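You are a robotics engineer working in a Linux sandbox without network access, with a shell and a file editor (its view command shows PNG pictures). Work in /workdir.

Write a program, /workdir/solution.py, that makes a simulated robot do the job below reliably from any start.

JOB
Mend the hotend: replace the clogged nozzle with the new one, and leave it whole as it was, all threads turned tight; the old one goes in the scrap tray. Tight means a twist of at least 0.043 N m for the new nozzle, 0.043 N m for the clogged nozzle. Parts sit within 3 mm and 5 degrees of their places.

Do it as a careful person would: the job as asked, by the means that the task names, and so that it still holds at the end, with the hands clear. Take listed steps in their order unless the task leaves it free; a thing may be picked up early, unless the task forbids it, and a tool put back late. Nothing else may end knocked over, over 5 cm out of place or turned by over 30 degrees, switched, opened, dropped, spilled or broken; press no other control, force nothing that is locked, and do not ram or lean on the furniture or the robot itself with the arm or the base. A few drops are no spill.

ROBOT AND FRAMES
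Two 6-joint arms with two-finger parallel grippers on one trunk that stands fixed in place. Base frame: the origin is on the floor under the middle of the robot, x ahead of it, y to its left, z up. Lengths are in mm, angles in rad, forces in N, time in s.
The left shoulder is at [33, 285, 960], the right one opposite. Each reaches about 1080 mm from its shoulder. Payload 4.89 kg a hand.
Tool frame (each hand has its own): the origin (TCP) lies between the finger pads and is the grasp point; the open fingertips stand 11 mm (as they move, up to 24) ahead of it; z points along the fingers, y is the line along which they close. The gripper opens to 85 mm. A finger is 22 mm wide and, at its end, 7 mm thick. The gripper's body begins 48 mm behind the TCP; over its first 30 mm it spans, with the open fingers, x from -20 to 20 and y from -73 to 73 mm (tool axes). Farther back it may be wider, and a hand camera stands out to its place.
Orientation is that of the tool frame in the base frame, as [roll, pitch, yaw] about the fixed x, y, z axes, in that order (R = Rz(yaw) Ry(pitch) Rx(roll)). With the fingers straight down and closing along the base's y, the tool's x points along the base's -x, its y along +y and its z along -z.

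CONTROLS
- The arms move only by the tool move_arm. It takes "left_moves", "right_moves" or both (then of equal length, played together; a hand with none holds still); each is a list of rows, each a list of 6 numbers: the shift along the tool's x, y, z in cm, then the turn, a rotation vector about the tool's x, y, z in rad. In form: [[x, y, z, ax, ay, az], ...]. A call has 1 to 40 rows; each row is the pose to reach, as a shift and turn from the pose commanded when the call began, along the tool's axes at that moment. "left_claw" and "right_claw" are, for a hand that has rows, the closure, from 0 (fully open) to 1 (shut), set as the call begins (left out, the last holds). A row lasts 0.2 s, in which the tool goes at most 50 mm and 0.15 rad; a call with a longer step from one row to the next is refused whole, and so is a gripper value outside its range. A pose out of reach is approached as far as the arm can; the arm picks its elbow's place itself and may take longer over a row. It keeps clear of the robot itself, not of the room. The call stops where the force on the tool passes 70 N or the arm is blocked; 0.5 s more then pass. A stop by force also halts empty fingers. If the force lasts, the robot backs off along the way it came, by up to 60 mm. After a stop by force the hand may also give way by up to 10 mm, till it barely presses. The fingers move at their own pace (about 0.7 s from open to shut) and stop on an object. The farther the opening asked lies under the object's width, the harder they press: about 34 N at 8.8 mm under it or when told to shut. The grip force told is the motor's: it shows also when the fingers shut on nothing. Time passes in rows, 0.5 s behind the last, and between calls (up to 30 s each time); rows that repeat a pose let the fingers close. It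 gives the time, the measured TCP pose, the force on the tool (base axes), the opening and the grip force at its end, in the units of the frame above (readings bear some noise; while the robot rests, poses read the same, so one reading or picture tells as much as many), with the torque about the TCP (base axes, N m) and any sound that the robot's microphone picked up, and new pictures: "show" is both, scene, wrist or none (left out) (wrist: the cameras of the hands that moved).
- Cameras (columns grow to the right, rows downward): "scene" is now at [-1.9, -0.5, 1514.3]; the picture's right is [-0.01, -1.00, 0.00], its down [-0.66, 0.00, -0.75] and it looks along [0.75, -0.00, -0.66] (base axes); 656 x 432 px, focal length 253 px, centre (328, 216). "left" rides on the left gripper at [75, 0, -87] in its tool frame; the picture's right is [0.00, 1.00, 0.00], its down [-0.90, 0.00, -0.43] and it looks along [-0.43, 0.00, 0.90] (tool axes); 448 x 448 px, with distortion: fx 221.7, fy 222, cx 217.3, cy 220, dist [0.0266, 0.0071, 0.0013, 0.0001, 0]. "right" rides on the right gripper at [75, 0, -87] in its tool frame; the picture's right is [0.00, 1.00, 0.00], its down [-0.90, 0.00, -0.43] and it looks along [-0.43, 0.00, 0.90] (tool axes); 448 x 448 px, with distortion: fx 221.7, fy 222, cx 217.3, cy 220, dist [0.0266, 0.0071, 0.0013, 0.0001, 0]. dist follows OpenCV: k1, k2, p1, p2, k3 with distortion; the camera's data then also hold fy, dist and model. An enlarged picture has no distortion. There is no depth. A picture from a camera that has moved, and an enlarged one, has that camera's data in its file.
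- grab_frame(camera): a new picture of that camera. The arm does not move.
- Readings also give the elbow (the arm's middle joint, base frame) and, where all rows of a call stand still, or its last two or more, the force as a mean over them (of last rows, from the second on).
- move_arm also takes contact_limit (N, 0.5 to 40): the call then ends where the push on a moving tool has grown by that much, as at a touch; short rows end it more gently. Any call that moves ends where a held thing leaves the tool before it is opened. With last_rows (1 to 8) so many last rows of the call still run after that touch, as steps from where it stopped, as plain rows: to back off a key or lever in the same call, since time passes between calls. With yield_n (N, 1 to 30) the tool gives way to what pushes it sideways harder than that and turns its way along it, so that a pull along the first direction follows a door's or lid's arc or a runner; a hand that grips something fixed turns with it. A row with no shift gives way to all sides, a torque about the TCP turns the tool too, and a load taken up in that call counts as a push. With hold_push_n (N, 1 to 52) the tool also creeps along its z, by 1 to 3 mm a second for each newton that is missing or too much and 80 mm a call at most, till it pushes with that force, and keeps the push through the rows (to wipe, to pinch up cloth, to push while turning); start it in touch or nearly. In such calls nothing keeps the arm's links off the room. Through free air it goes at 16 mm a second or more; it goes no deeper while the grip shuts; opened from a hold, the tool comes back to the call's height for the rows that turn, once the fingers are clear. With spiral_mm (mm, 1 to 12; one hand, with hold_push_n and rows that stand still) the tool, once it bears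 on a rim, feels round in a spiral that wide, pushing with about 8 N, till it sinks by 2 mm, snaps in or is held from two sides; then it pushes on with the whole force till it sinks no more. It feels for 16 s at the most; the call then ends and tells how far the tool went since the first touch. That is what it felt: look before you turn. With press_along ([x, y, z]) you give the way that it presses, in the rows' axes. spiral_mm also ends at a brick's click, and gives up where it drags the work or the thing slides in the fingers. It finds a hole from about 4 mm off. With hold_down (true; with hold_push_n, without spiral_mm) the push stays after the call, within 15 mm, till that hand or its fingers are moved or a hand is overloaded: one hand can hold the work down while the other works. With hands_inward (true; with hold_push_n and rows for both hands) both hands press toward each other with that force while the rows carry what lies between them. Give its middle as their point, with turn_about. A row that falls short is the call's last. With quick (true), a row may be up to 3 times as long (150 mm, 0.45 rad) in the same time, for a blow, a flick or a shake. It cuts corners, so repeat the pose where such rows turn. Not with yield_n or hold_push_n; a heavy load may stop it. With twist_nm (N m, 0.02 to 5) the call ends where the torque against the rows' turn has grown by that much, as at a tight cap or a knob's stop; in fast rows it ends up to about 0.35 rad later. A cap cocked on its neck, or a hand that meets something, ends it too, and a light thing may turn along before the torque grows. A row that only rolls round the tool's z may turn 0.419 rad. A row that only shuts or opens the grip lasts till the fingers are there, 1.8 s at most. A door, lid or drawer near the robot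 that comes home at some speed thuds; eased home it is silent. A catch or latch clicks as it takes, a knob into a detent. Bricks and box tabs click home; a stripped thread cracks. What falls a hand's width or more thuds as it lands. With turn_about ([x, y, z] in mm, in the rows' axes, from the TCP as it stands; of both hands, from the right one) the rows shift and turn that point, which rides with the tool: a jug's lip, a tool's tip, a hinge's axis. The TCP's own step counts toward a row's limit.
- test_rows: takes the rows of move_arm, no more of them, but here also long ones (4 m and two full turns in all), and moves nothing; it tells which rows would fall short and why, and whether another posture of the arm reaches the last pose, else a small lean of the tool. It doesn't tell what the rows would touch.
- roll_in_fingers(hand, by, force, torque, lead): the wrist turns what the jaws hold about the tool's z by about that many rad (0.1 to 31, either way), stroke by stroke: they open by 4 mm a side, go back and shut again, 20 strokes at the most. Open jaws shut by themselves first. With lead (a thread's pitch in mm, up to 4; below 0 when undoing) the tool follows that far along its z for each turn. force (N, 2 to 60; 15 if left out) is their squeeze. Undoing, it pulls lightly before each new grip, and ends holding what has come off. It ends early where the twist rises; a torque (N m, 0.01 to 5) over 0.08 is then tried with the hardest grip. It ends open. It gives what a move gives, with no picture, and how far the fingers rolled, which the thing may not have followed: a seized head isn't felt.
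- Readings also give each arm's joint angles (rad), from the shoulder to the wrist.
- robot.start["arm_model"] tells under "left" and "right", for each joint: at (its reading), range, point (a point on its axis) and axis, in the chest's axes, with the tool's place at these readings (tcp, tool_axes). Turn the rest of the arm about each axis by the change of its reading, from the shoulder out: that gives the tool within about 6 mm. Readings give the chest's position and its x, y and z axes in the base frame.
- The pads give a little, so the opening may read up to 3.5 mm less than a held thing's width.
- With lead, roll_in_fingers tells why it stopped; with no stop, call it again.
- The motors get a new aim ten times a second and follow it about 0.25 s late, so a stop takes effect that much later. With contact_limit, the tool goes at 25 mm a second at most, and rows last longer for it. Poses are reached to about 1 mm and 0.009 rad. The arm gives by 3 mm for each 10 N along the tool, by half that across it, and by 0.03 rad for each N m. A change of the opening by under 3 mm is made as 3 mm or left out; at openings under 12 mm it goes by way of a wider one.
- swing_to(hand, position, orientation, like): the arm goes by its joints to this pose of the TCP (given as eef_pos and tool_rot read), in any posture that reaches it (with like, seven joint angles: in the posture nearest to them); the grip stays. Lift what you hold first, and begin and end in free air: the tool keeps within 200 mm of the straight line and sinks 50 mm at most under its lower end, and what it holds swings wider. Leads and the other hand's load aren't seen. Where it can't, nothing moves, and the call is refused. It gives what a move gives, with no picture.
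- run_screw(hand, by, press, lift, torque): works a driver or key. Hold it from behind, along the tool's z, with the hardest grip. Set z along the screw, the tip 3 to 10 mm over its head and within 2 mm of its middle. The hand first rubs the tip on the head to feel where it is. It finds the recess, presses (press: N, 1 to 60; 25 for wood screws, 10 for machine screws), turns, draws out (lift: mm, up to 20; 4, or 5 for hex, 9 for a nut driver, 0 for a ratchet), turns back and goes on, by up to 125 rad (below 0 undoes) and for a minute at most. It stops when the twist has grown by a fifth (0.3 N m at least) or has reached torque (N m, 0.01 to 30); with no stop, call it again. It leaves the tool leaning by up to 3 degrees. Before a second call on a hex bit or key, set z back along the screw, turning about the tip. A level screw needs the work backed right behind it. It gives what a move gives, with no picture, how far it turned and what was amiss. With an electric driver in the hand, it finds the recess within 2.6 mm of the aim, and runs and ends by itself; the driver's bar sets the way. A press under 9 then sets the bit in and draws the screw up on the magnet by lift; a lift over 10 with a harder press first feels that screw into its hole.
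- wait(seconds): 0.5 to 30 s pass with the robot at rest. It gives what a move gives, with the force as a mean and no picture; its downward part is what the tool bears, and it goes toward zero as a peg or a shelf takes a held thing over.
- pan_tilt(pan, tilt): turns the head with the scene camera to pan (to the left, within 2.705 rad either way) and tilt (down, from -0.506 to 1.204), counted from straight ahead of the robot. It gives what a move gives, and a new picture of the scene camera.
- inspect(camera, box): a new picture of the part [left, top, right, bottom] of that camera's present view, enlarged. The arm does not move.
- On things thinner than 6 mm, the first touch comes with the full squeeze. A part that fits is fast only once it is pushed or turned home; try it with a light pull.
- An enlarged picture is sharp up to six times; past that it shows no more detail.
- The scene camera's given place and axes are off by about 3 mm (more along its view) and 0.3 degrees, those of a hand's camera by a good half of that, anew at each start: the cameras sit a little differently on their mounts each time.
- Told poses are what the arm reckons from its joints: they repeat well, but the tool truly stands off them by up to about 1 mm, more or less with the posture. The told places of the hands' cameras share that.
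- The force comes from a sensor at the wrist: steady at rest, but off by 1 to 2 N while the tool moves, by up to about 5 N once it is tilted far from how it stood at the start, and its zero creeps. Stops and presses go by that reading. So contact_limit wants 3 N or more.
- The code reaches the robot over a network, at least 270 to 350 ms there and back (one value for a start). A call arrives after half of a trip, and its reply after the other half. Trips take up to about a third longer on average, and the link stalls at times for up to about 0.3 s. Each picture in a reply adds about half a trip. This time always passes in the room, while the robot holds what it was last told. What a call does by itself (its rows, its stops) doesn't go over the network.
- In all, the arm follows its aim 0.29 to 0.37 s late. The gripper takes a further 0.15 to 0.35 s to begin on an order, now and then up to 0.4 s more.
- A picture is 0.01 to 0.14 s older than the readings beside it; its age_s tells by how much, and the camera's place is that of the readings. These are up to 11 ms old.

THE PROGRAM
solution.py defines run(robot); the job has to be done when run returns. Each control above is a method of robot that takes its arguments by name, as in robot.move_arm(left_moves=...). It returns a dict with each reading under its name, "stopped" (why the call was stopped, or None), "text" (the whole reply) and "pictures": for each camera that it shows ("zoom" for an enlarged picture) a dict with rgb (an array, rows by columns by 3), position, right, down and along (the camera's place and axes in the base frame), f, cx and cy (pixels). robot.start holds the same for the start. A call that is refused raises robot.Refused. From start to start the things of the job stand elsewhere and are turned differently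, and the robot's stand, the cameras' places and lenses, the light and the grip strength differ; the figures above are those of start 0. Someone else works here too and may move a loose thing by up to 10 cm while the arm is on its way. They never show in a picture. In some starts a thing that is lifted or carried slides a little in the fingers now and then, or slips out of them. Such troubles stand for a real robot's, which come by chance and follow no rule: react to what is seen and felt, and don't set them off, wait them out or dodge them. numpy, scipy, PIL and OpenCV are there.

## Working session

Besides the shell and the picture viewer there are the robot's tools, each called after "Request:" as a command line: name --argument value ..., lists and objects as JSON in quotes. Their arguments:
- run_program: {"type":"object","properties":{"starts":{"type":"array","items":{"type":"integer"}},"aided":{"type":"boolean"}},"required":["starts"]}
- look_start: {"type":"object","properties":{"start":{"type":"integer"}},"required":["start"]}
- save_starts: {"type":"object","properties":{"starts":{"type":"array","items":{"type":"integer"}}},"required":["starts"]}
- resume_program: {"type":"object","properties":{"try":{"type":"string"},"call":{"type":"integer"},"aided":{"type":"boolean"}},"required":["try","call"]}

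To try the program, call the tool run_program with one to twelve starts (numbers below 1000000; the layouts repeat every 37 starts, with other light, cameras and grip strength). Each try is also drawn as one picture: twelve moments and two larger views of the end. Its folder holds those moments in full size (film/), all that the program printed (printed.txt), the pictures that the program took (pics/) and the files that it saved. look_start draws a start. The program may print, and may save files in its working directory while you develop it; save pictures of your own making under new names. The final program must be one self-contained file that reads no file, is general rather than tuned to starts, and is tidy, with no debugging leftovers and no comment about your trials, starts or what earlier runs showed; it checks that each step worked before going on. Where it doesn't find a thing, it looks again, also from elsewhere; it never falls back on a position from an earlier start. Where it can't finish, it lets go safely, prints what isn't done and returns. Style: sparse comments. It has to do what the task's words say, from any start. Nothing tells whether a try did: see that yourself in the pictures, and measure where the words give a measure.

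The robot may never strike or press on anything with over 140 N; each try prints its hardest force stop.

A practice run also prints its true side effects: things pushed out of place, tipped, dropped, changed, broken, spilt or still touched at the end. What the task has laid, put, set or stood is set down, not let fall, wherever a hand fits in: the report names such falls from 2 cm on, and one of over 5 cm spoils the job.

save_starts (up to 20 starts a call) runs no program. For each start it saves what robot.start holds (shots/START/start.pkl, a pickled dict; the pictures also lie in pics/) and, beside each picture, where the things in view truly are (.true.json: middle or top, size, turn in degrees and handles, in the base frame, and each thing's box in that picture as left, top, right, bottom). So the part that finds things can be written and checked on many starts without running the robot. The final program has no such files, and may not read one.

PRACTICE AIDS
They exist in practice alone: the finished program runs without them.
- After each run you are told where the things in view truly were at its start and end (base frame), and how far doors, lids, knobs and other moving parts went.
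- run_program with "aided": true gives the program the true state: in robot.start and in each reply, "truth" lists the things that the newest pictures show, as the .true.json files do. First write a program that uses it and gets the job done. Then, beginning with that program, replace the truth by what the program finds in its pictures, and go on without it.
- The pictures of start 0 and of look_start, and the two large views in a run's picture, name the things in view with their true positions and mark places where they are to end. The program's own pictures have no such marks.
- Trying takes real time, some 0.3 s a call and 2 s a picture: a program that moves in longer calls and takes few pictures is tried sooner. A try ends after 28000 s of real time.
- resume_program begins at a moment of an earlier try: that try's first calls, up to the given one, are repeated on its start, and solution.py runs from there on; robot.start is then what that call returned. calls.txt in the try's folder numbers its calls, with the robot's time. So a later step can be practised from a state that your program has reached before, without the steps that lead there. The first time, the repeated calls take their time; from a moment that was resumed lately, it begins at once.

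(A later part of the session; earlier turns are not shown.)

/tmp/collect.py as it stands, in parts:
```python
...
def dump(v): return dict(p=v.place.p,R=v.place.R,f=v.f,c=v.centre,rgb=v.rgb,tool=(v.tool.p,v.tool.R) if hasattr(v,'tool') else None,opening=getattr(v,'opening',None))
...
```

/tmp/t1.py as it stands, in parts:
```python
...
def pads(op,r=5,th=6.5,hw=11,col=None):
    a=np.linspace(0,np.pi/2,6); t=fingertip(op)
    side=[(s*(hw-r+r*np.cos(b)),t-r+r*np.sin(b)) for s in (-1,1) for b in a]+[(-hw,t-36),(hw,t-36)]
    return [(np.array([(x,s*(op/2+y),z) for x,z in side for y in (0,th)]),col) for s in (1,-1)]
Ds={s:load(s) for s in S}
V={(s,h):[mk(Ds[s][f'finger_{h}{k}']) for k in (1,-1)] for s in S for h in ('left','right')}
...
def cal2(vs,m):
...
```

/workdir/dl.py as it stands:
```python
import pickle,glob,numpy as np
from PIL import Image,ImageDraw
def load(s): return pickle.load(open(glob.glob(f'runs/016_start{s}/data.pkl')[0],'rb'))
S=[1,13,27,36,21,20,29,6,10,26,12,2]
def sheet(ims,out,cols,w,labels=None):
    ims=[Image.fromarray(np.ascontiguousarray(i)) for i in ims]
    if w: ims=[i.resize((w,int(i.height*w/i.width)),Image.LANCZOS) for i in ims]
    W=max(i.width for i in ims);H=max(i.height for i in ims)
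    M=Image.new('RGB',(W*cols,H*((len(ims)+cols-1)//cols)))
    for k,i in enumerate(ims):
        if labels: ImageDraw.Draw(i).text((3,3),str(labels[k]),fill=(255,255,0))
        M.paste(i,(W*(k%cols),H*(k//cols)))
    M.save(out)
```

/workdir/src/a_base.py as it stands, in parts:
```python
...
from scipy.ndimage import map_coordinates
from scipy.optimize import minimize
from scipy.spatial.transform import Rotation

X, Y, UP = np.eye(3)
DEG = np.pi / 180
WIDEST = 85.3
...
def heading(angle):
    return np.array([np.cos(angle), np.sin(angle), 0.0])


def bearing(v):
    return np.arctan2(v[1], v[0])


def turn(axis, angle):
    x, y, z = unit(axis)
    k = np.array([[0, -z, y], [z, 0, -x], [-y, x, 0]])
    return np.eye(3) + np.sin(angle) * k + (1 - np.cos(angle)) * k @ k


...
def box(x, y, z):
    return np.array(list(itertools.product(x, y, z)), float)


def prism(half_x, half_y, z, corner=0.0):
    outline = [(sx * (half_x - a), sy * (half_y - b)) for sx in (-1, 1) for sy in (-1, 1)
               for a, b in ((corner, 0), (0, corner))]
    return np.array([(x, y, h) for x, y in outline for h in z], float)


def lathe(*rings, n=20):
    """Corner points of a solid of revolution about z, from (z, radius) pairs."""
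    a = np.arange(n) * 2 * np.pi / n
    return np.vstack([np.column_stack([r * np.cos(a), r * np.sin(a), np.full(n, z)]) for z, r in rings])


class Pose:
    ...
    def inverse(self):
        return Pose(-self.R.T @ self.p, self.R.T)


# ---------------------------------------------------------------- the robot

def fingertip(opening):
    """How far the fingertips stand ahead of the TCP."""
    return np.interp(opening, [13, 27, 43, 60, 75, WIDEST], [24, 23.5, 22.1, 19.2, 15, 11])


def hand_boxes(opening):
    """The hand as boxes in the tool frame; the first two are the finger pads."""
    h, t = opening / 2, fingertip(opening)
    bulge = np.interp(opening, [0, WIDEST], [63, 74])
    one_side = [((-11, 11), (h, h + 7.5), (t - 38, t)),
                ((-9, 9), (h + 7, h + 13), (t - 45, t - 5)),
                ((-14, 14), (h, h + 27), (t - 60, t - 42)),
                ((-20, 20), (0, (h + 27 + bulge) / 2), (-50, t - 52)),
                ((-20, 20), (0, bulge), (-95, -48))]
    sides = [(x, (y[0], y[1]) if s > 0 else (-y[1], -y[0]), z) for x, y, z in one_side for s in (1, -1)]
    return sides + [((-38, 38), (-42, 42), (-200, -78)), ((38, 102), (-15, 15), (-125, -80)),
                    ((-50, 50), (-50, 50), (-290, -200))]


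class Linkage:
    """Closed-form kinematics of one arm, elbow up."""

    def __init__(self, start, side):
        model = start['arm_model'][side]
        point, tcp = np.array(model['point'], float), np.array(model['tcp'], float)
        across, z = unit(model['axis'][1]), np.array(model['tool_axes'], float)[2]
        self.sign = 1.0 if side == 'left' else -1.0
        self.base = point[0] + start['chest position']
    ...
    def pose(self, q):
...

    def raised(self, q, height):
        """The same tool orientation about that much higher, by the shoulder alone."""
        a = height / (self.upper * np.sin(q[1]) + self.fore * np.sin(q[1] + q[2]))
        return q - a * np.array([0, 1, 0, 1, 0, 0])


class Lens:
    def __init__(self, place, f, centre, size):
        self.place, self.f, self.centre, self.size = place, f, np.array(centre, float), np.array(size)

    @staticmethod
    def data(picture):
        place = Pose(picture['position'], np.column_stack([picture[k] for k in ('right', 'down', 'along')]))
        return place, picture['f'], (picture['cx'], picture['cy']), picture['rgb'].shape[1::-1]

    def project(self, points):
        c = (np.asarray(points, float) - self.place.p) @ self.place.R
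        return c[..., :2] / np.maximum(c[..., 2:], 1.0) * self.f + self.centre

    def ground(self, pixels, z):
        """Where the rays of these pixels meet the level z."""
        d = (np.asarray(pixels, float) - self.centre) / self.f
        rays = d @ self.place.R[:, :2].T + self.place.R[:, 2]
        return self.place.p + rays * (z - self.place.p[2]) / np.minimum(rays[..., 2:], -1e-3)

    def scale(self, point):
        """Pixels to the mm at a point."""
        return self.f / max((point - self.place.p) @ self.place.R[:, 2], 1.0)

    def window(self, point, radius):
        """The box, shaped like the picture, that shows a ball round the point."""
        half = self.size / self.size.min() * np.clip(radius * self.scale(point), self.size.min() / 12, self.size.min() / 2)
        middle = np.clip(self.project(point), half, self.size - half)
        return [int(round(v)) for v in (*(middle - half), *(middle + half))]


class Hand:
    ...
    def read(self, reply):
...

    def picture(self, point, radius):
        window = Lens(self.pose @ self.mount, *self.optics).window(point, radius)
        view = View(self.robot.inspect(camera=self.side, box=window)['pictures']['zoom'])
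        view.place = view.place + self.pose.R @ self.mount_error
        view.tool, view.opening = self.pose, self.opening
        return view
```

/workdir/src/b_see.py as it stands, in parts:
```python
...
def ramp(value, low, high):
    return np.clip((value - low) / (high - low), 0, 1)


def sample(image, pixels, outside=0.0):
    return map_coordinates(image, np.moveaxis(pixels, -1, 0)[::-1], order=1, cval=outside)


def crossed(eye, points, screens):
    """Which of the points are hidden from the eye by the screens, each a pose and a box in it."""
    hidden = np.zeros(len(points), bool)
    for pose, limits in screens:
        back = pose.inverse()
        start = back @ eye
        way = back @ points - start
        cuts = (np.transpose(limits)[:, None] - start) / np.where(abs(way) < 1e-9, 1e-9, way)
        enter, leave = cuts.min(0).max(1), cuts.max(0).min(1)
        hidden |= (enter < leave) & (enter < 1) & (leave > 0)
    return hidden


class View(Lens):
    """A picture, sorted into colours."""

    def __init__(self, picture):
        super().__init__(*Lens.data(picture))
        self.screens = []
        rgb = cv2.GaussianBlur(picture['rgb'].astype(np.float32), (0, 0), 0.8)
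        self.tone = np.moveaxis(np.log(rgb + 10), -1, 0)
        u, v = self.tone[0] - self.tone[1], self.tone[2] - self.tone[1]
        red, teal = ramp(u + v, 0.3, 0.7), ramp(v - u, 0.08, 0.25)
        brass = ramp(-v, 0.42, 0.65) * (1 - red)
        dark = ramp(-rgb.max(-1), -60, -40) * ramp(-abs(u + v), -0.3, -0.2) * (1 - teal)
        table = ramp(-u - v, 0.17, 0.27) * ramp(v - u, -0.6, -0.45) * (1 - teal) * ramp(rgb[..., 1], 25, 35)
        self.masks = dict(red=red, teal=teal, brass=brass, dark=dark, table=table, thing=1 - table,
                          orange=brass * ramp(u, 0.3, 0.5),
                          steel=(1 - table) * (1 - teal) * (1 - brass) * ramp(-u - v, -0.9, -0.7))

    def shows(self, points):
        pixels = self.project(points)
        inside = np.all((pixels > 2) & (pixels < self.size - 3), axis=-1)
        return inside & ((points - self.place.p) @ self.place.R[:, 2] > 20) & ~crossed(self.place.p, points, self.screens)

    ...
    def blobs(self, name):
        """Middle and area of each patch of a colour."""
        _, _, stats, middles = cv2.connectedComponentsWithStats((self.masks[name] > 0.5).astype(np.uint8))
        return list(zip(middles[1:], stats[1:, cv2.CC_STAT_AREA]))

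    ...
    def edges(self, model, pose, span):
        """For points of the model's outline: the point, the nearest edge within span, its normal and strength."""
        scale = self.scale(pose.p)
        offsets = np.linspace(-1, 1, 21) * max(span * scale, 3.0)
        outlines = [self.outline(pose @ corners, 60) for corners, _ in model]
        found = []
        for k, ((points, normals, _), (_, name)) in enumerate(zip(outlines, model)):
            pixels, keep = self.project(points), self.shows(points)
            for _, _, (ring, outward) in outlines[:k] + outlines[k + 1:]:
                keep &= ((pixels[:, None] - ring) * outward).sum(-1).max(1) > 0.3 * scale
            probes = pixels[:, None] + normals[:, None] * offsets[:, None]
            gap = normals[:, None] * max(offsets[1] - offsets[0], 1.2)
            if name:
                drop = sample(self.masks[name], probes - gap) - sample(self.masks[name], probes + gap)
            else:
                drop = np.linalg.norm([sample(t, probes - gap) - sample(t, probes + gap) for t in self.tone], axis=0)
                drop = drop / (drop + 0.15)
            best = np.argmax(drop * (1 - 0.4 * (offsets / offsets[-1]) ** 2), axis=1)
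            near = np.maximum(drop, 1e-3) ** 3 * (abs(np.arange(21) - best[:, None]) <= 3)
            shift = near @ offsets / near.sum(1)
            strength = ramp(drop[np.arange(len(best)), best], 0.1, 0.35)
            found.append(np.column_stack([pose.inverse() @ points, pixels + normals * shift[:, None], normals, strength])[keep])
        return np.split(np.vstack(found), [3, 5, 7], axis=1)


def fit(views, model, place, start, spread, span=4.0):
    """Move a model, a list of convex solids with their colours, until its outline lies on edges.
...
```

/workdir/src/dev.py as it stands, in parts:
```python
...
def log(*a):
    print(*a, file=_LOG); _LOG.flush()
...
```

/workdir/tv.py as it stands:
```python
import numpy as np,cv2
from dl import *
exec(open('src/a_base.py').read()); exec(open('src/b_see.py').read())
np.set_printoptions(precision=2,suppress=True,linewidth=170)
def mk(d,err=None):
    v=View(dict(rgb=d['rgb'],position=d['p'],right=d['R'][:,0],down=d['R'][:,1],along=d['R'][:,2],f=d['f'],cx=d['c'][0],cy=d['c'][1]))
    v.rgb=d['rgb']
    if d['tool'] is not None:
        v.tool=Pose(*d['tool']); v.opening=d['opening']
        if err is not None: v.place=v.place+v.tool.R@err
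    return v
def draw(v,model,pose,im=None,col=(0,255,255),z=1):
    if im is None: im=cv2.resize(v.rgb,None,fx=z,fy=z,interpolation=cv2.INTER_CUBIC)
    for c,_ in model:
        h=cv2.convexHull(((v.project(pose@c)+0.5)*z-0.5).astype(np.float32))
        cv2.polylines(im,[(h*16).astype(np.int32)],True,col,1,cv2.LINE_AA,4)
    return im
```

View /tmp/m.png

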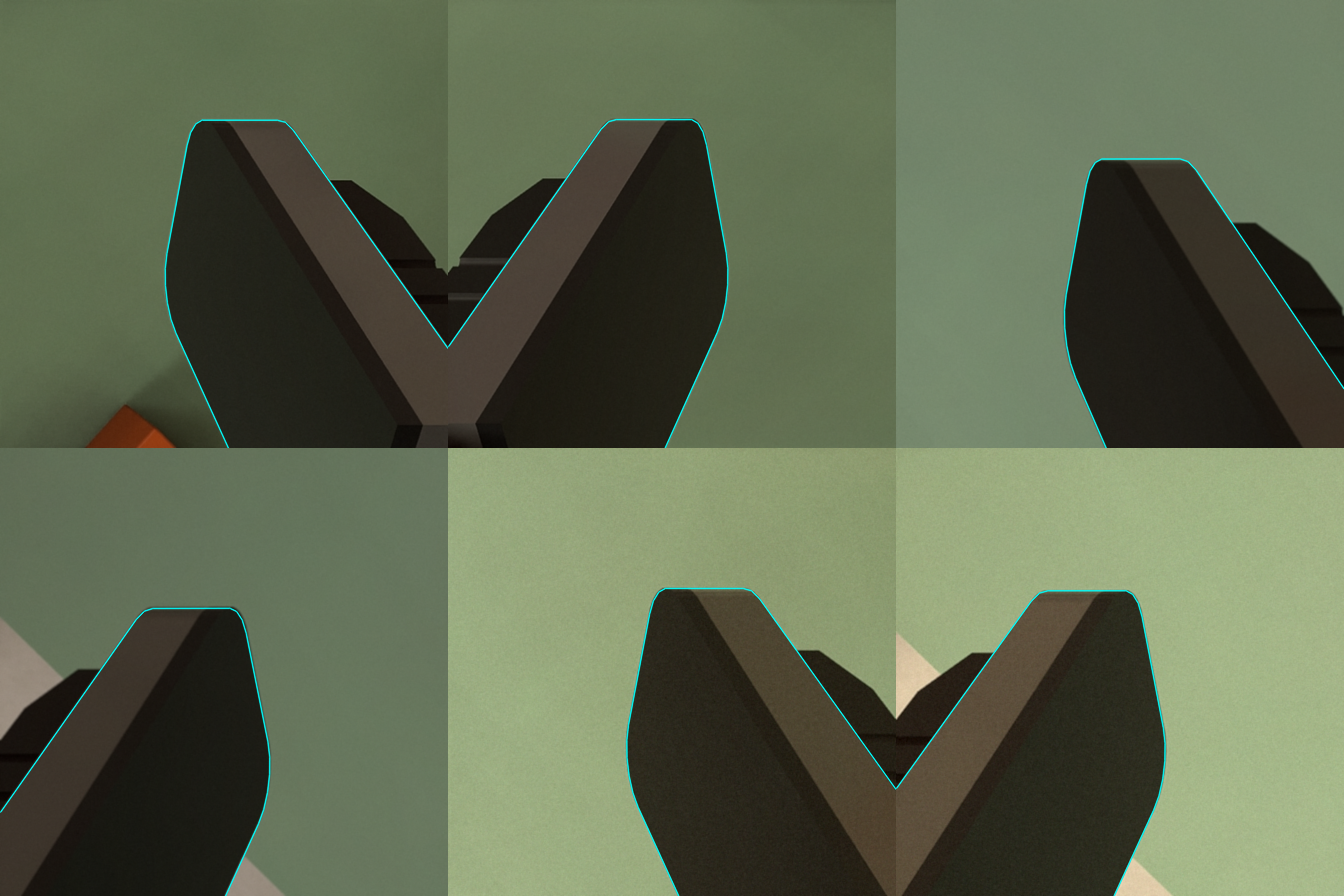

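```bash
cd /workdir && python3 - <<'E'
s=open('src/b_see.py').read()
s=s.replace("""        self.tone = np.moveaxis(np.log(rgb + 10), -1, 0)
        u, v = self.tone[0] - self.tone[1], self.tone[2] - self.tone[1]
""","""        self.planes = np.moveaxis(rgb + 10, -1, 0).copy()
        u, v = np.log(self.planes[::2] / self.planes[1])
""")
s=s.replace("""                drop = np.linalg.norm([sample(t, probes - gap) - sample(t, probes + gap) for t in self.tone], axis=0)
                drop = drop / (drop + 0.15)
""","""                inner, outer = (np.array([sample(plane, probes + g) for plane in self.planes]) for g in (-gap, gap))
                drop = np.linalg.norm(inner - outer, axis=0)
                drop = drop / (drop + 0.15 * inner.mean((0, 2))[:, None] + 1)
""")
open('src/b_see.py','w').write(s)
E
cat > /tmp/t2.py <<'E'
import sys; sys.path.insert(0,'/tmp')
from t1 import *
err={}
for k,vs in V.items():
    (x0,x),q=cal2(vs,pads(85.3,5,12,11)); err[k]=-x
    if q<0.97: print('low',k,q,x0,x)
print('mean err',np.mean(list(err.values()),0),np.std(list(err.values()),0))
pickle.dump(err,open('/tmp/err.pkl','wb'))
def sock(hx=11.5,hy=13.5,c=1.7,t=1.0,lo=-20.5): return [(np.vstack([prism(hx,hy,(lo,-t),c),prism(hx-t,hy-t,(0,),c*0.6)]),'orange')]
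for use in (0,1):
    print('calibrated' if use else 'raw')
    R={}
    for s in S:
        H=np.array(Ds[s]['truth']['silicone sock']['centre'])*[1,1,0]+[0,0,821.5]
        for k in ('sock0','sock1','sock2','sock_right','sock_left'):
            v=mk(Ds[s][k],err[s,'left' if 'left' in k else 'right']*use)
            x,q=fit([v],sock(),lambda x:Pose(x[:3],turn(UP,x[3])),[*H,0],[5,5,5,.2])
            R.setdefault(k,[]).append([*(x[:3]-H),x[3]/DEG,q])
    for k,r in R.items(): print(k,np.mean(r,0),np.std(r,0))
    r=np.array([R[k] for k in ('sock0','sock1','sock2')]); print('scatter among yaws',(r-r.mean(0)).std((0,1)))
ims=[]
for s,k in [(1,'sock0'),(6,'sock1'),(27,'sock_right'),(26,'sock_left')]:
    H=np.array(Ds[s]['truth']['silicone sock']['centre'])*[1,1,0]+[0,0,821.5]
    v=mk(Ds[s][k],err[s,'left' if 'left' in k else 'right']); pl=lambda x:Pose(x[:3],turn(UP,x[3]))
    x,q=fit([v],sock(),pl,[*H,0],[5,5,5,.2]); ims.append(draw(v,sock(),pl(x)))
sheet(ims,'/tmp/m.png',4,0)
E
python3 /tmp/t2.py
```

```text
low (1, 'right') 0.9393939393939394 [ 0.91 -1.29 -1.42] [-0.02 -1.17 -0.93]
low (36, 'left') 0.7585495005954396 [ 2.93  0.17 -3.24] [ 2.95  0.17 -2.91]
low (6, 'right') 0.9698142269078422 [ 0.36 -0.71 -0.58] [ 0.01 -0.75 -0.06]
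low (10, 'right') 0.8620099075909319 [ 1.8  -0.52 -7.39] [ 1.52 -1.33 -6.42]
mean err [-0.95  0.26  1.45] [1.71 1.31 2.23]
raw
sock0 [-0.38 -0.34  0.55  0.12  1.  ] [1.25 1.26 1.86 0.15 0.  ]
sock1 [ 0.22 -0.05  0.31  0.15  1.  ] [1.31 1.   1.92 0.15 0.  ]
sock2 [-0.69  0.23  0.02 -0.22  1.  ] [1.27 0.94 1.92 0.25 0.  ]
sock_right [-0.28  0.65  0.3   0.12  1.  ] [1.07 1.04 1.97 0.24 0.01]
sock_left [0.59 0.15 0.68 0.51 0.99] [1.32 1.66 2.25 0.17 0.01]
scatter among yaws [1.22 0.96 0.26 0.19 0.  ]
calibrated
sock0 [ 0.28 -0.05 -0.63  0.12  1.  ] [1.05 0.64 1.19 0.14 0.  ]
sock1 [-0.02  0.62 -0.87  0.16  1.  ] [0.71 0.92 1.28 0.15 0.01]
sock2 [-0.85 -0.47 -1.15 -0.22  1.  ] [0.36 1.21 1.28 0.25 0.  ]
sock_right [ 0.19  0.33 -0.87  0.12  0.99] [0.71 0.82 1.26 0.24 0.01]
sock_left [ 0.89 -1.17 -0.73  0.51  0.99] [1.19 2.07 1.06 0.17 0.01]
scatter among yaws [0.76 0.93 0.26 0.19 0.  ]
```

View /tmp/m.png

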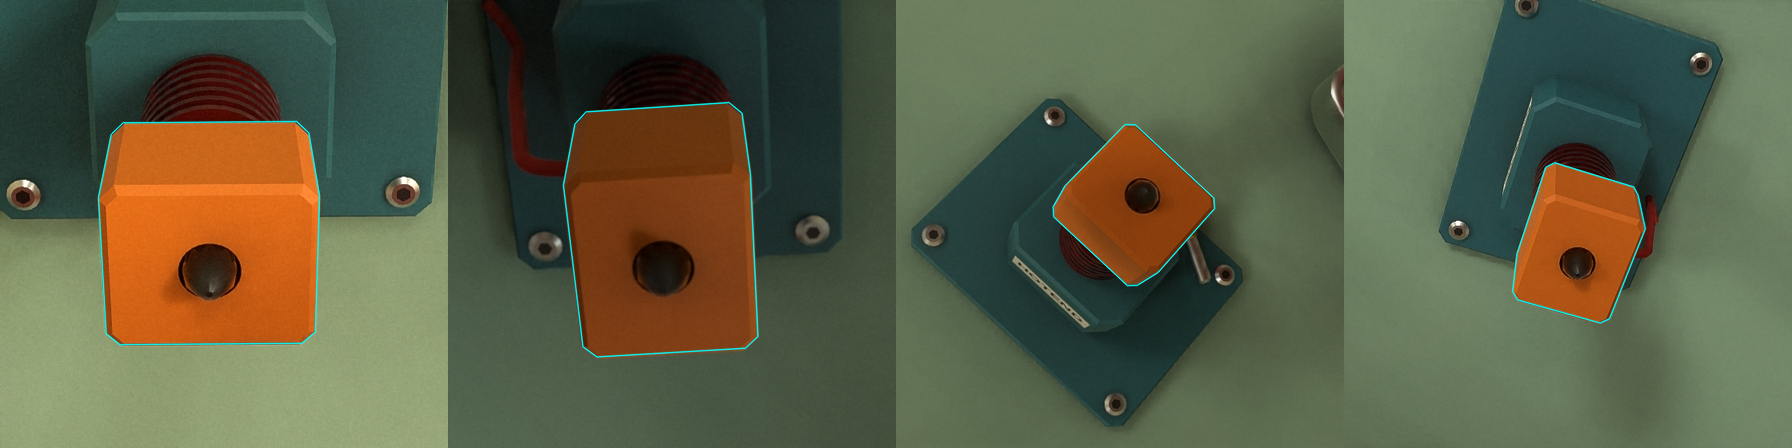

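```bash
cd /workdir && cat > /tmp/t3.py <<'E'
import sys; sys.path.insert(0,'/tmp')
from t1 import *
err=pickle.load(open('/tmp/err.pkl','rb'))
def sock(hx=11.5,hy=13.5,c=1.7,t=1.0,lo=-20.5): return [(np.vstack([prism(hx,hy,(lo,-t),c),prism(hx-t,hy-t,(0,),c*0.6)]),'orange')]
for s in S:
    H=np.array(Ds[s]['truth']['silicone sock']['centre'])*[1,1,0]+[0,0,821.5]; A=[];b=[];zs=[]
    for k in ('sock0','sock1','sock2'):
        v=mk(Ds[s][k]); x,q=fit([v],sock(),lambda x:Pose(x[:3],turn(UP,x[3])),[*H,0],[5,5,5,.2])
        A.append(np.hstack([np.eye(2),-v.tool.R[:2,:2]])); b.append((x[:3]-H)[:2]); zs.append(x[2]-H[2])
    sol,res,_,_=np.linalg.lstsq(np.vstack(A),np.concatenate(b),rcond=None)
    e=np.array([*sol[2:],np.mean(zs)])
    print(s,'H err',sol[:2],'mount',e,'res',np.sqrt(res/2),'finger',err[s,'right'],'diff',err[s,'right']-e)
ims=[]
for k in [(10,'right'),(36,'left')]:
    vs=V[k];T=vs[0].tool; m=pads(85.3,th=12); (_,x),q=cal2(vs,m)
    ims+=[draw(v,pads(85.3),T@Pose(x,np.eye(3))) for v in vs]
sheet(ims,'/tmp/m.png',4,0)
E
python3 /tmp/t3.py
```

```text
1 H err [ 0.3  -0.81] mount [0.47 1.52 0.11] res [0.16] finger [0.02 1.17 0.93] diff [-0.45 -0.35  0.82]
13 H err [-0.58 -0.51] mount [-0.7   0.56  3.62] res [0.24] finger [-1.17 -0.15  4.4 ] diff [-0.47 -0.71  0.79]
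27 H err [-0.33 -0.32] mount [-0.8  -0.38 -0.38] res [0.2] finger [-1.21 -0.99  0.1 ] diff [-0.41 -0.61  0.47]
36 H err [-1.1   0.96] mount [-2.03 -0.86  3.49] res [0.03] finger [-2.06 -1.18  3.22] diff [-0.03 -0.32 -0.28]
21 H err [-0.34  0.19] mount [-0.71  0.35 -0.37] res [0.07] finger [-1.13 -0.18  0.65] diff [-0.42 -0.53  1.02]
20 H err [-0.43  0.4 ] mount [ 1.67  1.83 -3.02] res [0.14] finger [ 1.9   1.63 -2.81] diff [ 0.23 -0.2   0.2 ]
29 H err [-1.05 -0.33] mount [-0.27  0.25 -0.27] res [0.13] finger [-0.13  0.5   0.88] diff [0.14 0.25 1.15]
6 H err [-0.   0.1] mount [ 0.41  1.3  -1.28] res [0.19] finger [-0.01  0.75  0.06] diff [-0.42 -0.55  1.34]
10 H err [-0.18 -0.64] mount [1.79 0.13 1.55] res [0.18] finger [-1.52  1.33  6.42] diff [-3.31  1.2   4.87]
26 H err [0.21 0.41] mount [-0.67 -1.98  0.8 ] res [0.1] finger [-1.48 -2.57  1.58] diff [-0.81 -0.59  0.78]
12 H err [-0.1  0.5] mount [0.68 1.71 1.08] res [0.18] finger [-0.47  2.27  0.74] diff [-1.15  0.56 -0.35]
2 H err [-0.07  0.23] mount [-0.02  0.88 -1.83] res [0.19] finger [-0.94  0.83 -1.52] diff [-0.92 -0.06  0.31]
```

View /tmp/m.png

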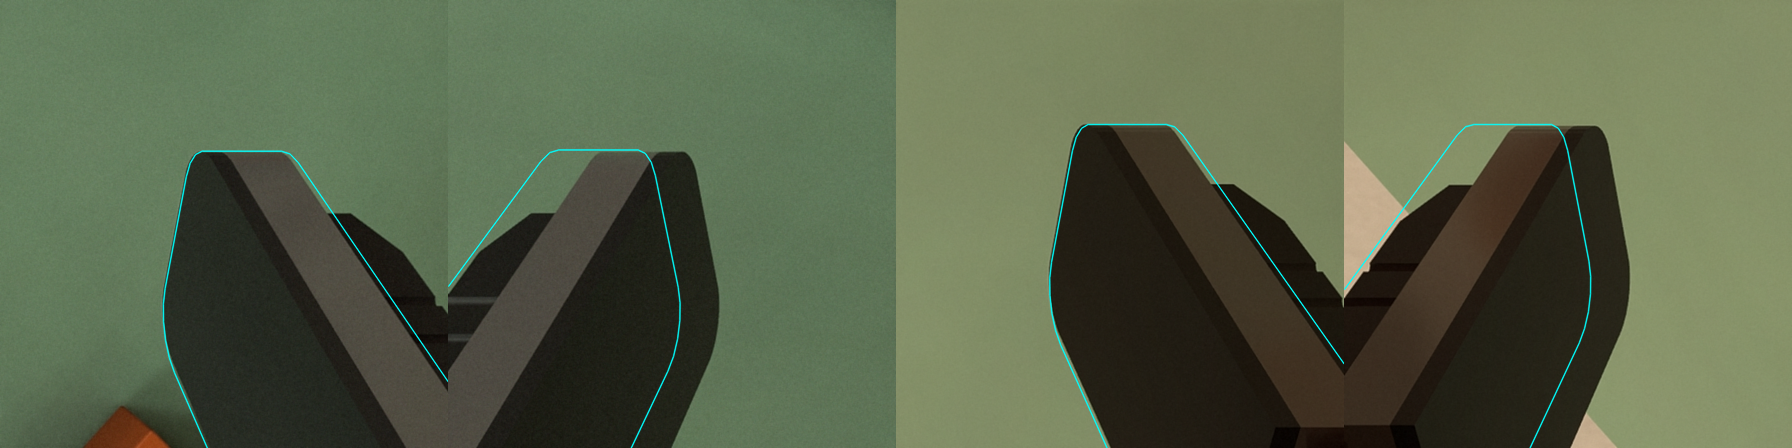

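```bash
cd /workdir && cat > /tmp/t4.py <<'E'
import sys; sys.path.insert(0,'/tmp')
from t1 import *
err={}
for k,vs in V.items():
    T=vs[0].tool
    for v in vs: v.screens=[(T,((-30,30),y,(-60,30))) for y in ((50,80),(-80,-50))]
    x,q=fit(vs,pads(85.9,5,20,11),lambda x:T@Pose(x,np.eye(3)),[0,0,0],[3,3,3],5); err[k]=-x
    if q<0.8 or k in [(10,'right'),(36,'left')]: print('low',k,q,x)
print('mean err',np.mean(list(err.values()),0),np.std(list(err.values()),0))
pickle.dump(err,open('/tmp/err.pkl','wb'))
sock=[(np.vstack([prism(11.5,13.5,(-20.5,-1),1.7),prism(10.5,12.5,(0,),1)]),'orange')]
hot=[(prism(32,40,(0,5),3),'teal'),(prism(16,20,(5,26),5),0),(lathe((28,11),(57,11)),'red'),(sock[0][0]+[0,0,81.5],'orange')]
wire=[(np.array([[20,-4,z] for z in (5,60)]+[[20.2,-4.1,5]]),0)]
ims=[]
for s,k in [(1,'sock0'),(6,'sock1'),(27,'sock_right'),(36,'nozzle'),(13,'nozzle'),(27,'nozzle'),(1,'sock2'),(26,'sock_left')]:
    H=np.array(Ds[s]['truth']['silicone sock']['centre'])*[1,1,0]+[0,0,740]
    side='left' if 'left' in k else 'right'
    v=mk(Ds[s][k],err[s,side]); pl=lambda x:Pose(x[:3],turn(UP,x[3]))
    x,q=fit([v],hot[3:],pl,[*H,0],[5,5,.5,.2]); print(x-[*H,0]); ims.append(draw(v,hot+wire,pl(x)))
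sheet(ims,'/tmp/m.png',4,0)
E
python3 /tmp/t4.py
```

```text
low (36, 'left') 1.0 [-0.65  1.95  2.27]
low (10, 'right') 1.0 [-2.07  0.39 -1.51]
mean err [-0.14  0.12  0.34] [1.7  1.37 2.01]
[ 0.33 -1.03  0.08  0.01]
[ 0.68 -0.29 -0.16  0.  ]
[ 0.02  0.57  0.06 -0.  ]
[-0.42  1.52  0.    0.01]
[-0.39  0.22 -0.    0.  ]
[-0.27  0.57  0.11  0.  ]
[ 0.04 -0.43 -0.12  0.  ]
[ 0.53  2.56 -0.23  0.  ]
```

View /tmp/m.png

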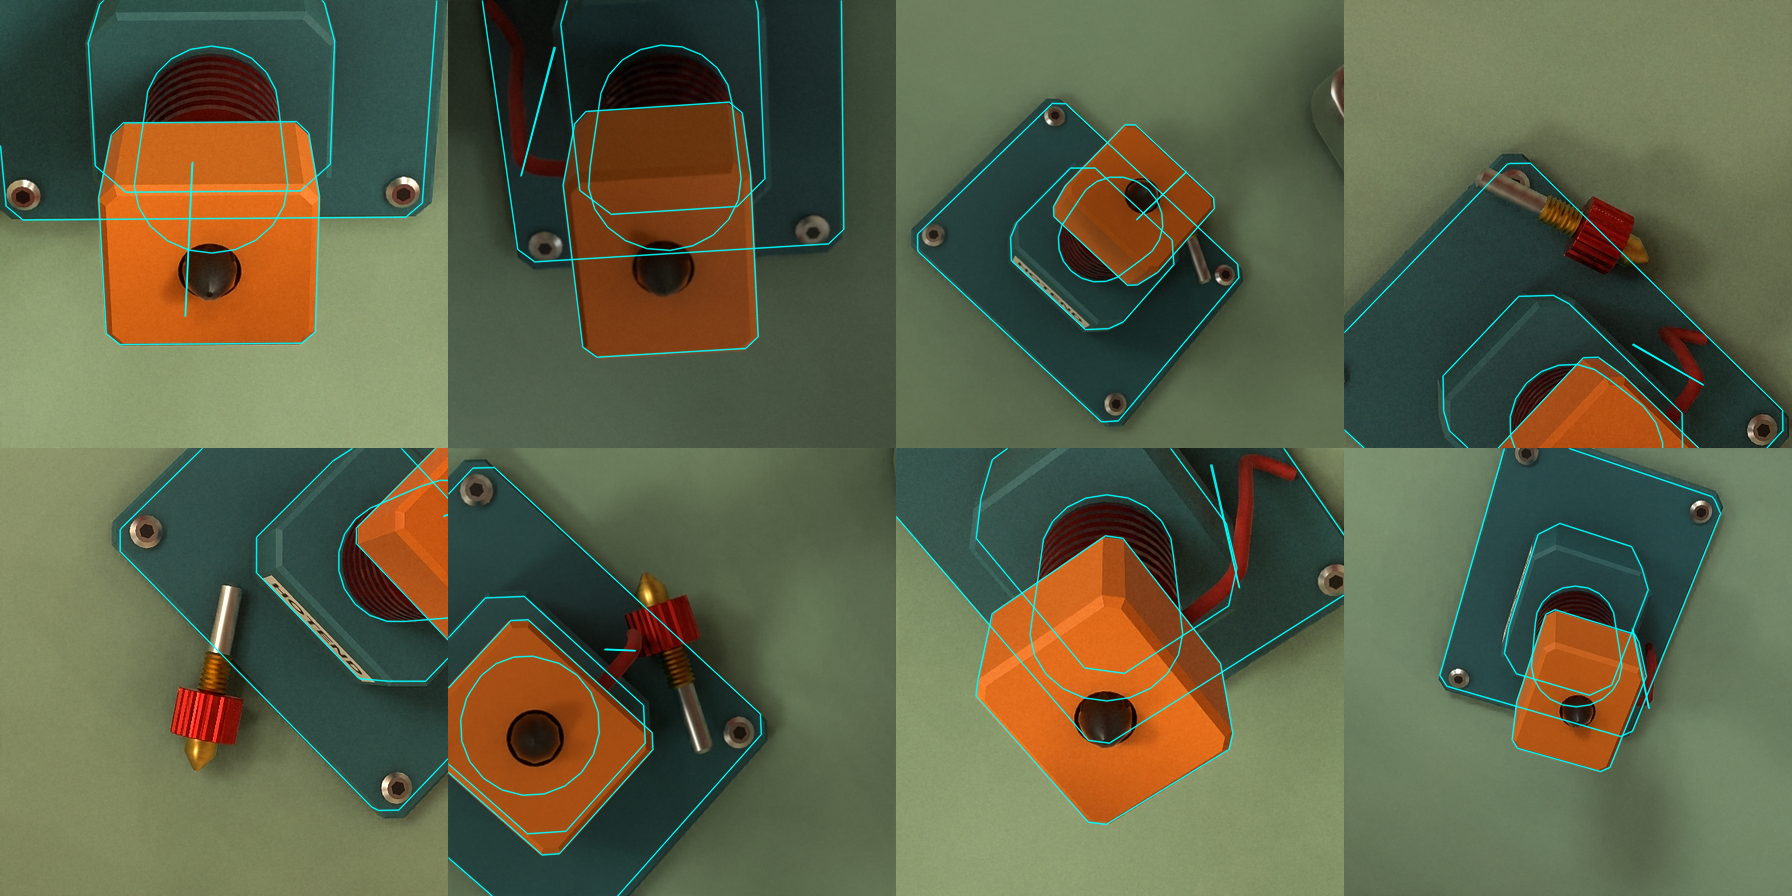

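```bash
cd /workdir
python3 - <<'E'
s=open('src/a_base.py').read()
a=s.index("def hand_boxes"); b=s.index("class Linkage")
s=s[:a]+'''def hand_limits(opening):
    """The hand as boxes in the tool frame; the first four are the fingers' ends."""
    h, t = opening / 2, fingertip(opening)
    bulge = np.interp(opening, [0, WIDEST], [65, 76])
    one_side = [((-11, 11), (h, h + 7), (t - 38, t)),
                ((-9, 9), (h + 7, h + 13), (t - 45, t - 5)),
                ((-15, 15), (h, h + 28), (t - 60, t - 41)),
                ((-21, 21), (0, (h + 28 + bulge) / 2), (-50, t - 51)),
                ((-22, 22), (0, bulge), (-95, -47))]
    sides = [(x, y if s > 0 else (-y[1], -y[0]), z) for x, y, z in one_side for s in (1, -1)]
    return sides + [((-41, 41), (-45, 45), (-200, -76)), ((38, 105), (-18, 18), (-128, -77)),
                    ((-55, 55), (-55, 55), (-290, -200))]


'''+s[b:]
a=s.index("    def raised"); b=s.index("class Lens")
s=s[:a].rstrip()+"\n\n\n"+s[b:]
s=s.replace('''

# ---------------------------------------------------------------- the robot
''','''

class Boxes:
    """Oriented boxes, made from pairs of a pose and the (low, high) limits along its axes."""

    def __init__(self, *groups):
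        poses = [pose for pose, limits in groups for _ in limits]
        limits = np.array([one for _, limits in groups for one in limits], float).reshape(-1, 3, 2)
        self.axes = np.array([pose.R for pose in poses]).reshape(-1, 3, 3)
        self.middle = np.array([pose @ one.mean(1) for pose, one in zip(poses, limits)]).reshape(-1, 3)
        self.half = (limits[..., 1] - limits[..., 0]) / 2

    def __add__(self, other):
        both = Boxes()
        for name in ('axes', 'middle', 'half'):
            setattr(both, name, np.concatenate([getattr(self, name), getattr(other, name)]))
        return both

    def __getitem__(self, chosen):
        some = Boxes()
        some.axes, some.middle, some.half = self.axes[chosen], self.middle[chosen], self.half[chosen]
        return some

    def tops(self):
        return self.middle[:, 2] + (abs(self.axes[:, 2]) * self.half).sum(1)

    def distances(self, point):
        local = np.einsum('ni,nij->nj', point - self.middle, self.axes)
        return np.linalg.norm(np.maximum(abs(local) - self.half, 0), axis=1)

    def gaps(self, pose, limits):
        """By how much each of these boxes at least clears each of the boxes given in the pose's frame."""
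        limits = np.array(limits, float)
        own = np.swapaxes(pose.R.T @ self.axes, 1, 2)
        ways = np.concatenate([own * 0 + np.eye(3), own, np.cross(np.eye(3)[:, None], own[:, None]).reshape(-1, 9, 3)], 1)
        ways /= np.linalg.norm(ways, axis=2, keepdims=True) + 1e-9
        apart = abs(ways @ (pose.inverse() @ self.middle)[..., None] - ways @ limits.mean(2).T)
        extent = abs(ways @ np.swapaxes(own, 1, 2)) @ self.half[..., None] + abs(ways) @ np.ptp(limits, axis=2).T / 2
        return (apart - extent).max(1)

    def hide(self, eye, points):
        """Which of the points are hidden from the eye."""
        hidden = np.zeros(len(points), bool)
        for axes, middle, half in zip(self.axes, self.middle, self.half):
            way = (points - eye) @ axes
            cuts = (np.array([[-half], [half]]) - (eye - middle) @ axes) / np.where(abs(way) < 1e-9, 1e-9, way)
            enter, leave = cuts.min(0).max(1), cuts.max(0).min(1)
            hidden |= (enter < leave) & (enter < 1) & (leave > 0)
        return hidden


# ---------------------------------------------------------------- the robot
''')
s=s.replace("from scipy.optimize import minimize\n","")
s=s.replace("        view.tool, view.opening = self.pose, self.opening\n","        view.screens = self.boxes()\n")
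s=s.replace("    def picture(self, point, radius):","    def boxes(self):\n        return Boxes((self.pose, hand_limits(self.opening)[:11]))\n\n    def picture(self, point, radius):")
open('src/a_base.py','w').write(s)
s=open('src/b_see.py').read()
a=s.index("def crossed"); b=s.index("class View")
s=s[:a]+s[b:]
s=s.replace("self.screens = []","self.screens = Boxes()").replace("~crossed(self.place.p, points, self.screens)","~self.screens.hide(self.place.p, points)")
s=s.replace("thing=1 - table,\n                          orange=brass * ramp(u, 0.3, 0.5),\n                          steel=(1 - table) * (1 - teal) * (1 - brass) * ramp(-u - v, -0.9, -0.7))","orange=brass * ramp(u, 0.3, 0.5),\n                          steel=(1 - table) * (1 - teal) * (1 - brass) * ramp(-u - v, -0.9, -0.7))")
open('src/b_see.py','w').write(s)
s=open('tv.py').read()
s=s.replace("exec(open('src/b_see.py').read())","exec(open('src/b_see.py').read()); exec(open('src/c_things.py').read())")
s=s.replace("        if err is not None","        v.screens=Boxes((v.tool,hand_limits(v.opening)[:11]))\n        if err is not None")
open('tv.py','w').write(s)
E
cat > src/c_things.py <<'E'
# ---------------------------------------------------------------- the things

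TABLE_HEIGHT = 740.0
PLATE_TOP, BLOCK_TOP, SOCK_TOP = 5.0, 70.0, 81.5
SOCK_HEIGHT, SOCK_WIDTH = 20.5, 27.0
COLLAR_RADIUS, COLLAR_HALF, TUBE_END, TIP_END = 6.5, 4.65, 26.85, -11.15
TRAY_FLOOR, TRAY_RIM = 4.0, 22.0

# The hotend's frame: on the table under the nozzle, x toward the wire.
STAND = [(prism(33, 41, (0, PLATE_TOP), 3), 'teal')]
COLUMN = [(lathe((29, 10.3), (57, 10.3)), 'red'), (prism(9, 11, (59, BLOCK_TOP)), None)]
HOTEND_LIMITS = [((-33, 33), (-41, 41), (0, PLATE_TOP)), ((-16, 16), (-15, 15), (0, 27)), ((-11, 11), (-20, 20), (0, 27)),
                 ((-14, 14), (-18, 18), (0, 27)), ((-11, 11), (-11, 11), (27, BLOCK_TOP))]
SEATED_LIMITS = [((-6.5, 6.5), (-6.5, 6.5), (BLOCK_TOP, 90))]

# The sock's frame: the middle of its closed top, y along its longer side.
SOCK = [(np.vstack([prism(11.5, 13.5, (-SOCK_HEIGHT, -1), 1.7), prism(10.5, 12.5, (0,), 1)]), 'orange')]
SOCK_LIMITS = [((-11.5, 11.5), (-13.5, 13.5), (-SOCK_HEIGHT, 0))]

# A nozzle's frame: the middle of the knurled collar, z toward the tube.
COLLAR, TIP = lathe((-COLLAR_HALF, 6.4), (COLLAR_HALF, 6.4)), lathe((-COLLAR_HALF, 3.2), (-7.3, 3.2), (TIP_END, 0.6))
THREAD, TUBE = lathe((COLLAR_HALF, 2.9), (12.65, 2.9)), lathe((12.65, 2.1), (TUBE_END, 2.1))
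NOZZLES = dict(new=[(COLLAR, 'red'), (TIP, 'brass'), (THREAD, 'brass'), (TUBE, None)],
               clogged=[(COLLAR, 'dark'), (TIP, 'dark'), (THREAD, None), (TUBE, None)])

# The tray's frame: on the table under its middle, x along its longer side.
TRAY = [(prism(55, 42.5, (TRAY_RIM - 3, TRAY_RIM), 6), 'steel')]
TRAY_LIMITS = [((-55, 55), (-43, 43), (0, TRAY_FLOOR))] + [
    (x, y, (0, TRAY_RIM)) for x, y in (((-57, -49), (-44, 44)), ((49, 57), (-44, 44)), ((-57, 57), (-44, -37)), ((-57, 57), (37, 44)))]


def upright(x):
    return Pose(x[:3], turn(UP, x[3]))


def lying(x):
    """A nozzle's pose from its place, the heading of its tube and its pitch; y is level."""
    return Pose(x[:3], turn(UP, x[3]) @ turn(Y, np.pi / 2 - x[4]))


def nudged(pose):
    """Poses round a given one, by a shift and a turn about the base's axes."""
    return lambda x: Pose(pose.p + x[:3], Rotation.from_rotvec(x[3:]).as_matrix() @ pose.R)


def refine(views, model, pose, shift, spin, span=4.0):
    """Fit a model near a pose; shift and spin tell how far off it may be, along and about the base's axes."""
    spread = np.maximum([*np.broadcast_to(shift, 3), *np.broadcast_to(spin, 3)], 1e-4)
    x, share = fit(views, model, nudged(pose), np.zeros(6), spread, span)
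    return nudged(pose)(x), share


def mean_colour(view, name, points, unseen):
    return np.nan_to_num(view.colour(name, points), nan=unseen).mean(-1)


def spun(points, angles):
    return np.array([points @ turn(UP, angle).T for angle in angles])


def find_hotend(view):
    """An orange sock over a teal stand."""
    stand = np.array([(x, y, PLATE_TOP) for x in (-26, -10) for y in (-30, 30)] + [(-26, 0, PLATE_TOP)])
    around = np.array([heading(a) * 75 for a in np.arange(12) * np.pi / 6])
    best = None, 0.8
    for middle, area in view.blobs('orange'):
        foot = view.ground(middle, TABLE_HEIGHT + SOCK_TOP - SOCK_HEIGHT / 2) * [1, 1, 0] + UP * TABLE_HEIGHT
        if 300 < area / view.scale(foot) ** 2 < 1600:
            score = mean_colour(view, 'teal', foot + stand, 0) + min(mean_colour(view, 'table', foot + around, 0), 0.4)
            best = max(best, (Pose(foot, np.eye(3)), score), key=lambda pair: pair[1])
    return best[0]


def find_tray(views, middle, reach):
    """The place of the tray within reach of middle, a point on the table, or None."""
    cell = 3.0
    ticks = np.arange(-reach - 75, reach + 76, cell)
    grid = middle + np.stack(np.meshgrid(ticks, ticks, [TRAY_RIM - 4], indexing='ij'), -1)[:, :, 0]
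    seen = np.array([view.colour('steel', grid) for view in views])
    steel = (np.nansum(seen - 0.5, 0) / np.maximum(np.isfinite(seen).sum(0), 1)).astype(np.float32)
    patch = np.stack(np.meshgrid(*[np.arange(-75, 76, cell)] * 2, [0], indexing='ij'), -1)[:, :, 0]
    best = None, 0.6
    for angle in np.arange(0, np.pi, 5 * DEG):
        outside = (abs(patch @ turn(UP, angle)) - [55, 42.5, np.inf]).max(-1)
        inner, ring = outside < -2, (outside > 3) & (outside < 14)
        score = cv2.matchTemplate(steel, (inner / inner.sum() - ring / ring.sum()).astype(np.float32), cv2.TM_CCORR)
        i, j = np.unravel_index(score.argmax(), score.shape)
        if score[i, j] > best[1]:
            best = upright([*(middle + [i * cell - reach, j * cell - reach, 0]), angle]), score[i, j]
    return best[0] and refine(views, TRAY, best[0], (3, 3, 0), (0, 0, 0.06), 5)[0]


def nozzle_candidates(view, kind, table):
    """Patches that look like a lying nozzle, as pairs of a score and a pose."""
    colour = NOZZLES[kind][0][1]
    angles = np.arange(0, 2 * np.pi, 10 * DEG)
    collar, beside, thread, tip, tube = (spun(points, angles) for points in (
        box((-3, 0, 3), (-4.5, 0, 4.5), [0]), np.vstack([box((-3, 3), (-11, 11), [0]), box((-9, 9), (-7, 7), [0])]),
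        box((7, 9, 11), (-1, 1), [0]), box((-6.5, -8), [0], [0]), box((15, 19, 23), [0], [0])))
    found = []
    for middle, area in view.blobs(colour):
        point = view.ground(middle, table + COLLAR_RADIUS)
        if not 35 < area / view.scale(point) ** 2 < 330:
            continue
        points = point + box((-2, 0, 2), (-2, 0, 2), [0])[:, None, None]
        score = (mean_colour(view, colour, points + collar, 0.3) - mean_colour(view, colour, points + beside, 0.3)
                 + 0.5 * mean_colour(view, 'brass', points + thread, 0.3) + 0.3 * mean_colour(view, 'steel', points + tube, 0.3)
                 + 0.3 * mean_colour(view, NOZZLES[kind][1][1], points + tip, 0.3))
        i, j = np.unravel_index(score.argmax(), score.shape)
        found.append((score[i, j], lying([*points[i, 0, 0], angles[j], 0])))
    return found


E
cat > /tmp/t5.py <<'E'
import sys,time; sys.path.insert(0,'/workdir')
from tv import *
err=pickle.load(open('/tmp/err.pkl','rb'))
ims=[];ims2=[]
for s in S:
    D=load(s); T=D['truth']; H=np.array(T['silicone sock']['centre'])*[1,1,0]+[0,0,740]
    w=mk(D['wide']); sc=mk(D['scene']); vl=mk(D['over_left'],err[s,'left']); vr=mk(D['over_right'],err[s,'right'])
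    h0=find_hotend(w); h1=find_hotend(sc)
    model=STAND+[(SOCK[0][0]+UP*SOCK_TOP,'orange')]
    h2,q=refine([sc],model,h1,(10,10,0),(0,0,.2),8)
    sc.place=sc.place+(H-h2.p); hot=Pose(H,np.eye(3))
    for v in (sc,vl,vr): v.screens=v.screens+Boxes((hot,HOTEND_LIMITS[1:]),(hot+UP*SOCK_TOP,SOCK_LIMITS))
    t0=time.time(); tr=find_tray([sc,vl,vr],H+[60,0,0],240); t1=time.time()
    tt=T['scrap tray']; N=np.array(T['new nozzle']['centre'])
    print(s,h0 and (h0.p-H)[:2],(h2.p-H)[:2],round(q,2),'tray',tr and ((tr.p-tt['centre'])[:2],round((bearing(tr.R[:,0])/DEG-tt['yaw']+90)%180-90,1)),round(t1-t0,2),end=' N ')
    for v in (sc,vl,vr):
        c=sorted(nozzle_candidates(v,'new',740),key=lambda c:-c[0])[:2]
        print([(round(float(a),2),int(np.linalg.norm(p@[0,0,7.85]-N))) for a,p in c],end='')
    print(round(time.time()-t1,2))
    v=mk(D['nozzle'],err[s,'right' if N[1]<0 else 'left']); v.screens=v.screens+Boxes((hot,HOTEND_LIMITS[1:]),(hot+UP*SOCK_TOP,SOCK_LIMITS))
    a,p=max(nozzle_candidates(v,'new',740),key=lambda c:c[0]); r=[]
    for flip in (0,np.pi):
        x,q=fit([v],NOZZLES['new'],lying,[*p.p,bearing(p.R[:,2])+flip,0],[5,5,3,.3,.1]); r.append((q,x))
    q,x=max(r,key=lambda c:c[0]); print('     close',round(a,2),[round(c[0],2) for c in r],lying(x)@[0,0,7.85]-N,x[2].round(1),(x[3:]/DEG).round(1),'rel',(x[:2]-H[:2]).round(1))
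    ims2.append(draw(v,NOZZLES['new'],lying(x))[74:374,74:374])
    if s in (6,26,13,21): ims+=[(v.masks['table'][:432,:448,None]*[0,160,0]+v.masks['steel'][:432,:448,None]*[120,120,160]+v.masks['red'][:432,:448,None]*[120,0,0]).clip(0,255).astype(np.uint8) for v in (sc,vr)]
sheet(ims,'/tmp/m.png',4,400); sheet(ims2,'/tmp/m2.png',6,0)
E
python3 /tmp/t5.py
```

```text
1 [-2.75 -0.93] [ 1.71 -3.49] 0.7 tray (array([ 0.49, -1.15]), np.float64(0.3)) 0.29 N [(1.28, 4)][(1.6, 1)][]0.04
     close 2.0 [0.99, 0.47] [-0.13 -1.04 -1.07] 745.0 [155.4  -0.3] rel [190.  216.7]
13 [-2.4   2.53] [-0.2   1.91] 0.65 tray (array([0.65, 0.26]), np.float64(-0.4)) 0.25 N [(1.8, 3)][(1.98, 1)][(2.03, 2)]0.05
     close 2.1 [0.99, 0.5] [-0.21  0.01 -3.41] 743.8 [33.7 -1.4] rel [-43.7   1.7]
27 [ 4.14 -0.15] [ 6.73 -0.39] 0.83 tray (array([-0.29,  0.3 ]), np.float64(0.3)) 0.24 N [][(1.79, 5)][(1.83, 4)]0.05
     close 2.08 [0.92, 0.43] [ 0.64  0.33 -4.8 ] 746.2 [-118.1   -0.2] rel [31.3 -8.7]
36 [ 1.98 -0.22] [ 5.12 -1.5 ] 0.8 tray (array([ 1.12, -0.47]), np.float64(-0.2)) 0.25 N [(0.57, 348)][(2.0, 4), (0.69, 41)][(1.91, 6)]0.07
     close 2.1 [0.97, 0.5] [ 0.53  0.59 -6.64] 745.3 [107.2  -7. ] rel [30.8 18.1]
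21 [-2.78  2.86] [-1.52  0.04] 0.87 tray (array([-0.71, -0.09]), np.float64(0.3)) 0.25 N [(1.47, 2)][(1.81, 0)][(1.8, 3)]0.05
     close 2.1 [0.97, 0.49] [ 0.04  0.07 -2.36] 743.9 [56.9 -1.6] rel [83.7 10.5]
20 [-14.7   -2.37] [-11.56  -3.82] 0.64 tray (array([0.42, 1.07]), np.float64(0.4)) 0.26 N [(1.96, 2)][(1.76, 1), (0.6, 119)][(1.77, 2)]0.08
     close 2.1 [0.94, 0.48] [ 0.26  0.75 -3.6 ] 742.7 [-79.2  -1.9] rel [-73.2  71.5]
29 [ 2.58 -3.39] [ 5.56 -5.74] 0.7 tray (array([0.46, 0.46]), np.float64(-0.1)) 0.24 N [(2.04, 1)][(1.79, 3), (0.61, 112)][(0.76, 3)]0.07
     close 2.1 [0.94, 0.42] [-0.06  0.04 -3.61] 742.4 [-110.5   -0.4] rel [-90.3  -3.6]
6 [-6.51  5.32] [-3.9   3.17] 0.68 tray (array([-0.44,  0.51]), np.float64(0.4)) 0.25 N [(1.72, 3)][(0.96, 258), (0.44, 14)][]0.06
     close 2.1 [0.98, 0.4] [ 0.43 -0.64 -3.83] 742.3 [-170.4   -0.6] rel [-79.8 212.7]
10 [-3.64  5.09] [-1.55  3.35] 0.7 tray (array([ 0.89, -0.69]), np.float64(-0.6)) 0.25 N [(2.02, 2), (0.65, 528)][(0.4, 1)][]0.05
     close 1.98 [0.98, 0.4] [-0.47 -0.86 -2.84] 743.1 [-22.    0.7] rel [-145.7  139.1]
26 [-2.4  -0.63] [ 1.49 -1.78] 0.79 tray (array([0.13, 0.06]), np.float64(0.1)) 0.26 N [(1.58, 2)][(1.87, 1), (0.6, 127)][(1.77, 2)]0.08
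     close 2.07 [1.0, 0.39] [ 0.61  0.62 -2.61] 743.7 [-165.3   -2.1] rel [-82.8 -79.4]
12 [ 1.62 -4.68] [ 3.99 -9.08] 0.68 tray (array([ 1.32, -0.  ]), np.float64(0.2)) 0.26 N [(1.99, 1), (0.8, 506)][(2.01, 1)][]0.04
     close 2.1 [0.99, 0.42] [-0.06 -0.11 -0.93] 745.1 [122.5  -0.2] rel [-132.8   15.3]
2 [-6.69  1.69] [-4.39 -0.07] 0.82 tray (array([-0.49, -0.05]), np.float64(0.3)) 0.25 N [(2.09, 1), (0.92, 351)][(1.66, 12), (0.63, 232)][(1.59, 3)]0.09
     close 2.1 [0.93, 0.45] [ 0.16  0.89 -1.93] 744.0 [110.2   0.7] rel [ 79.9 203.5]
```

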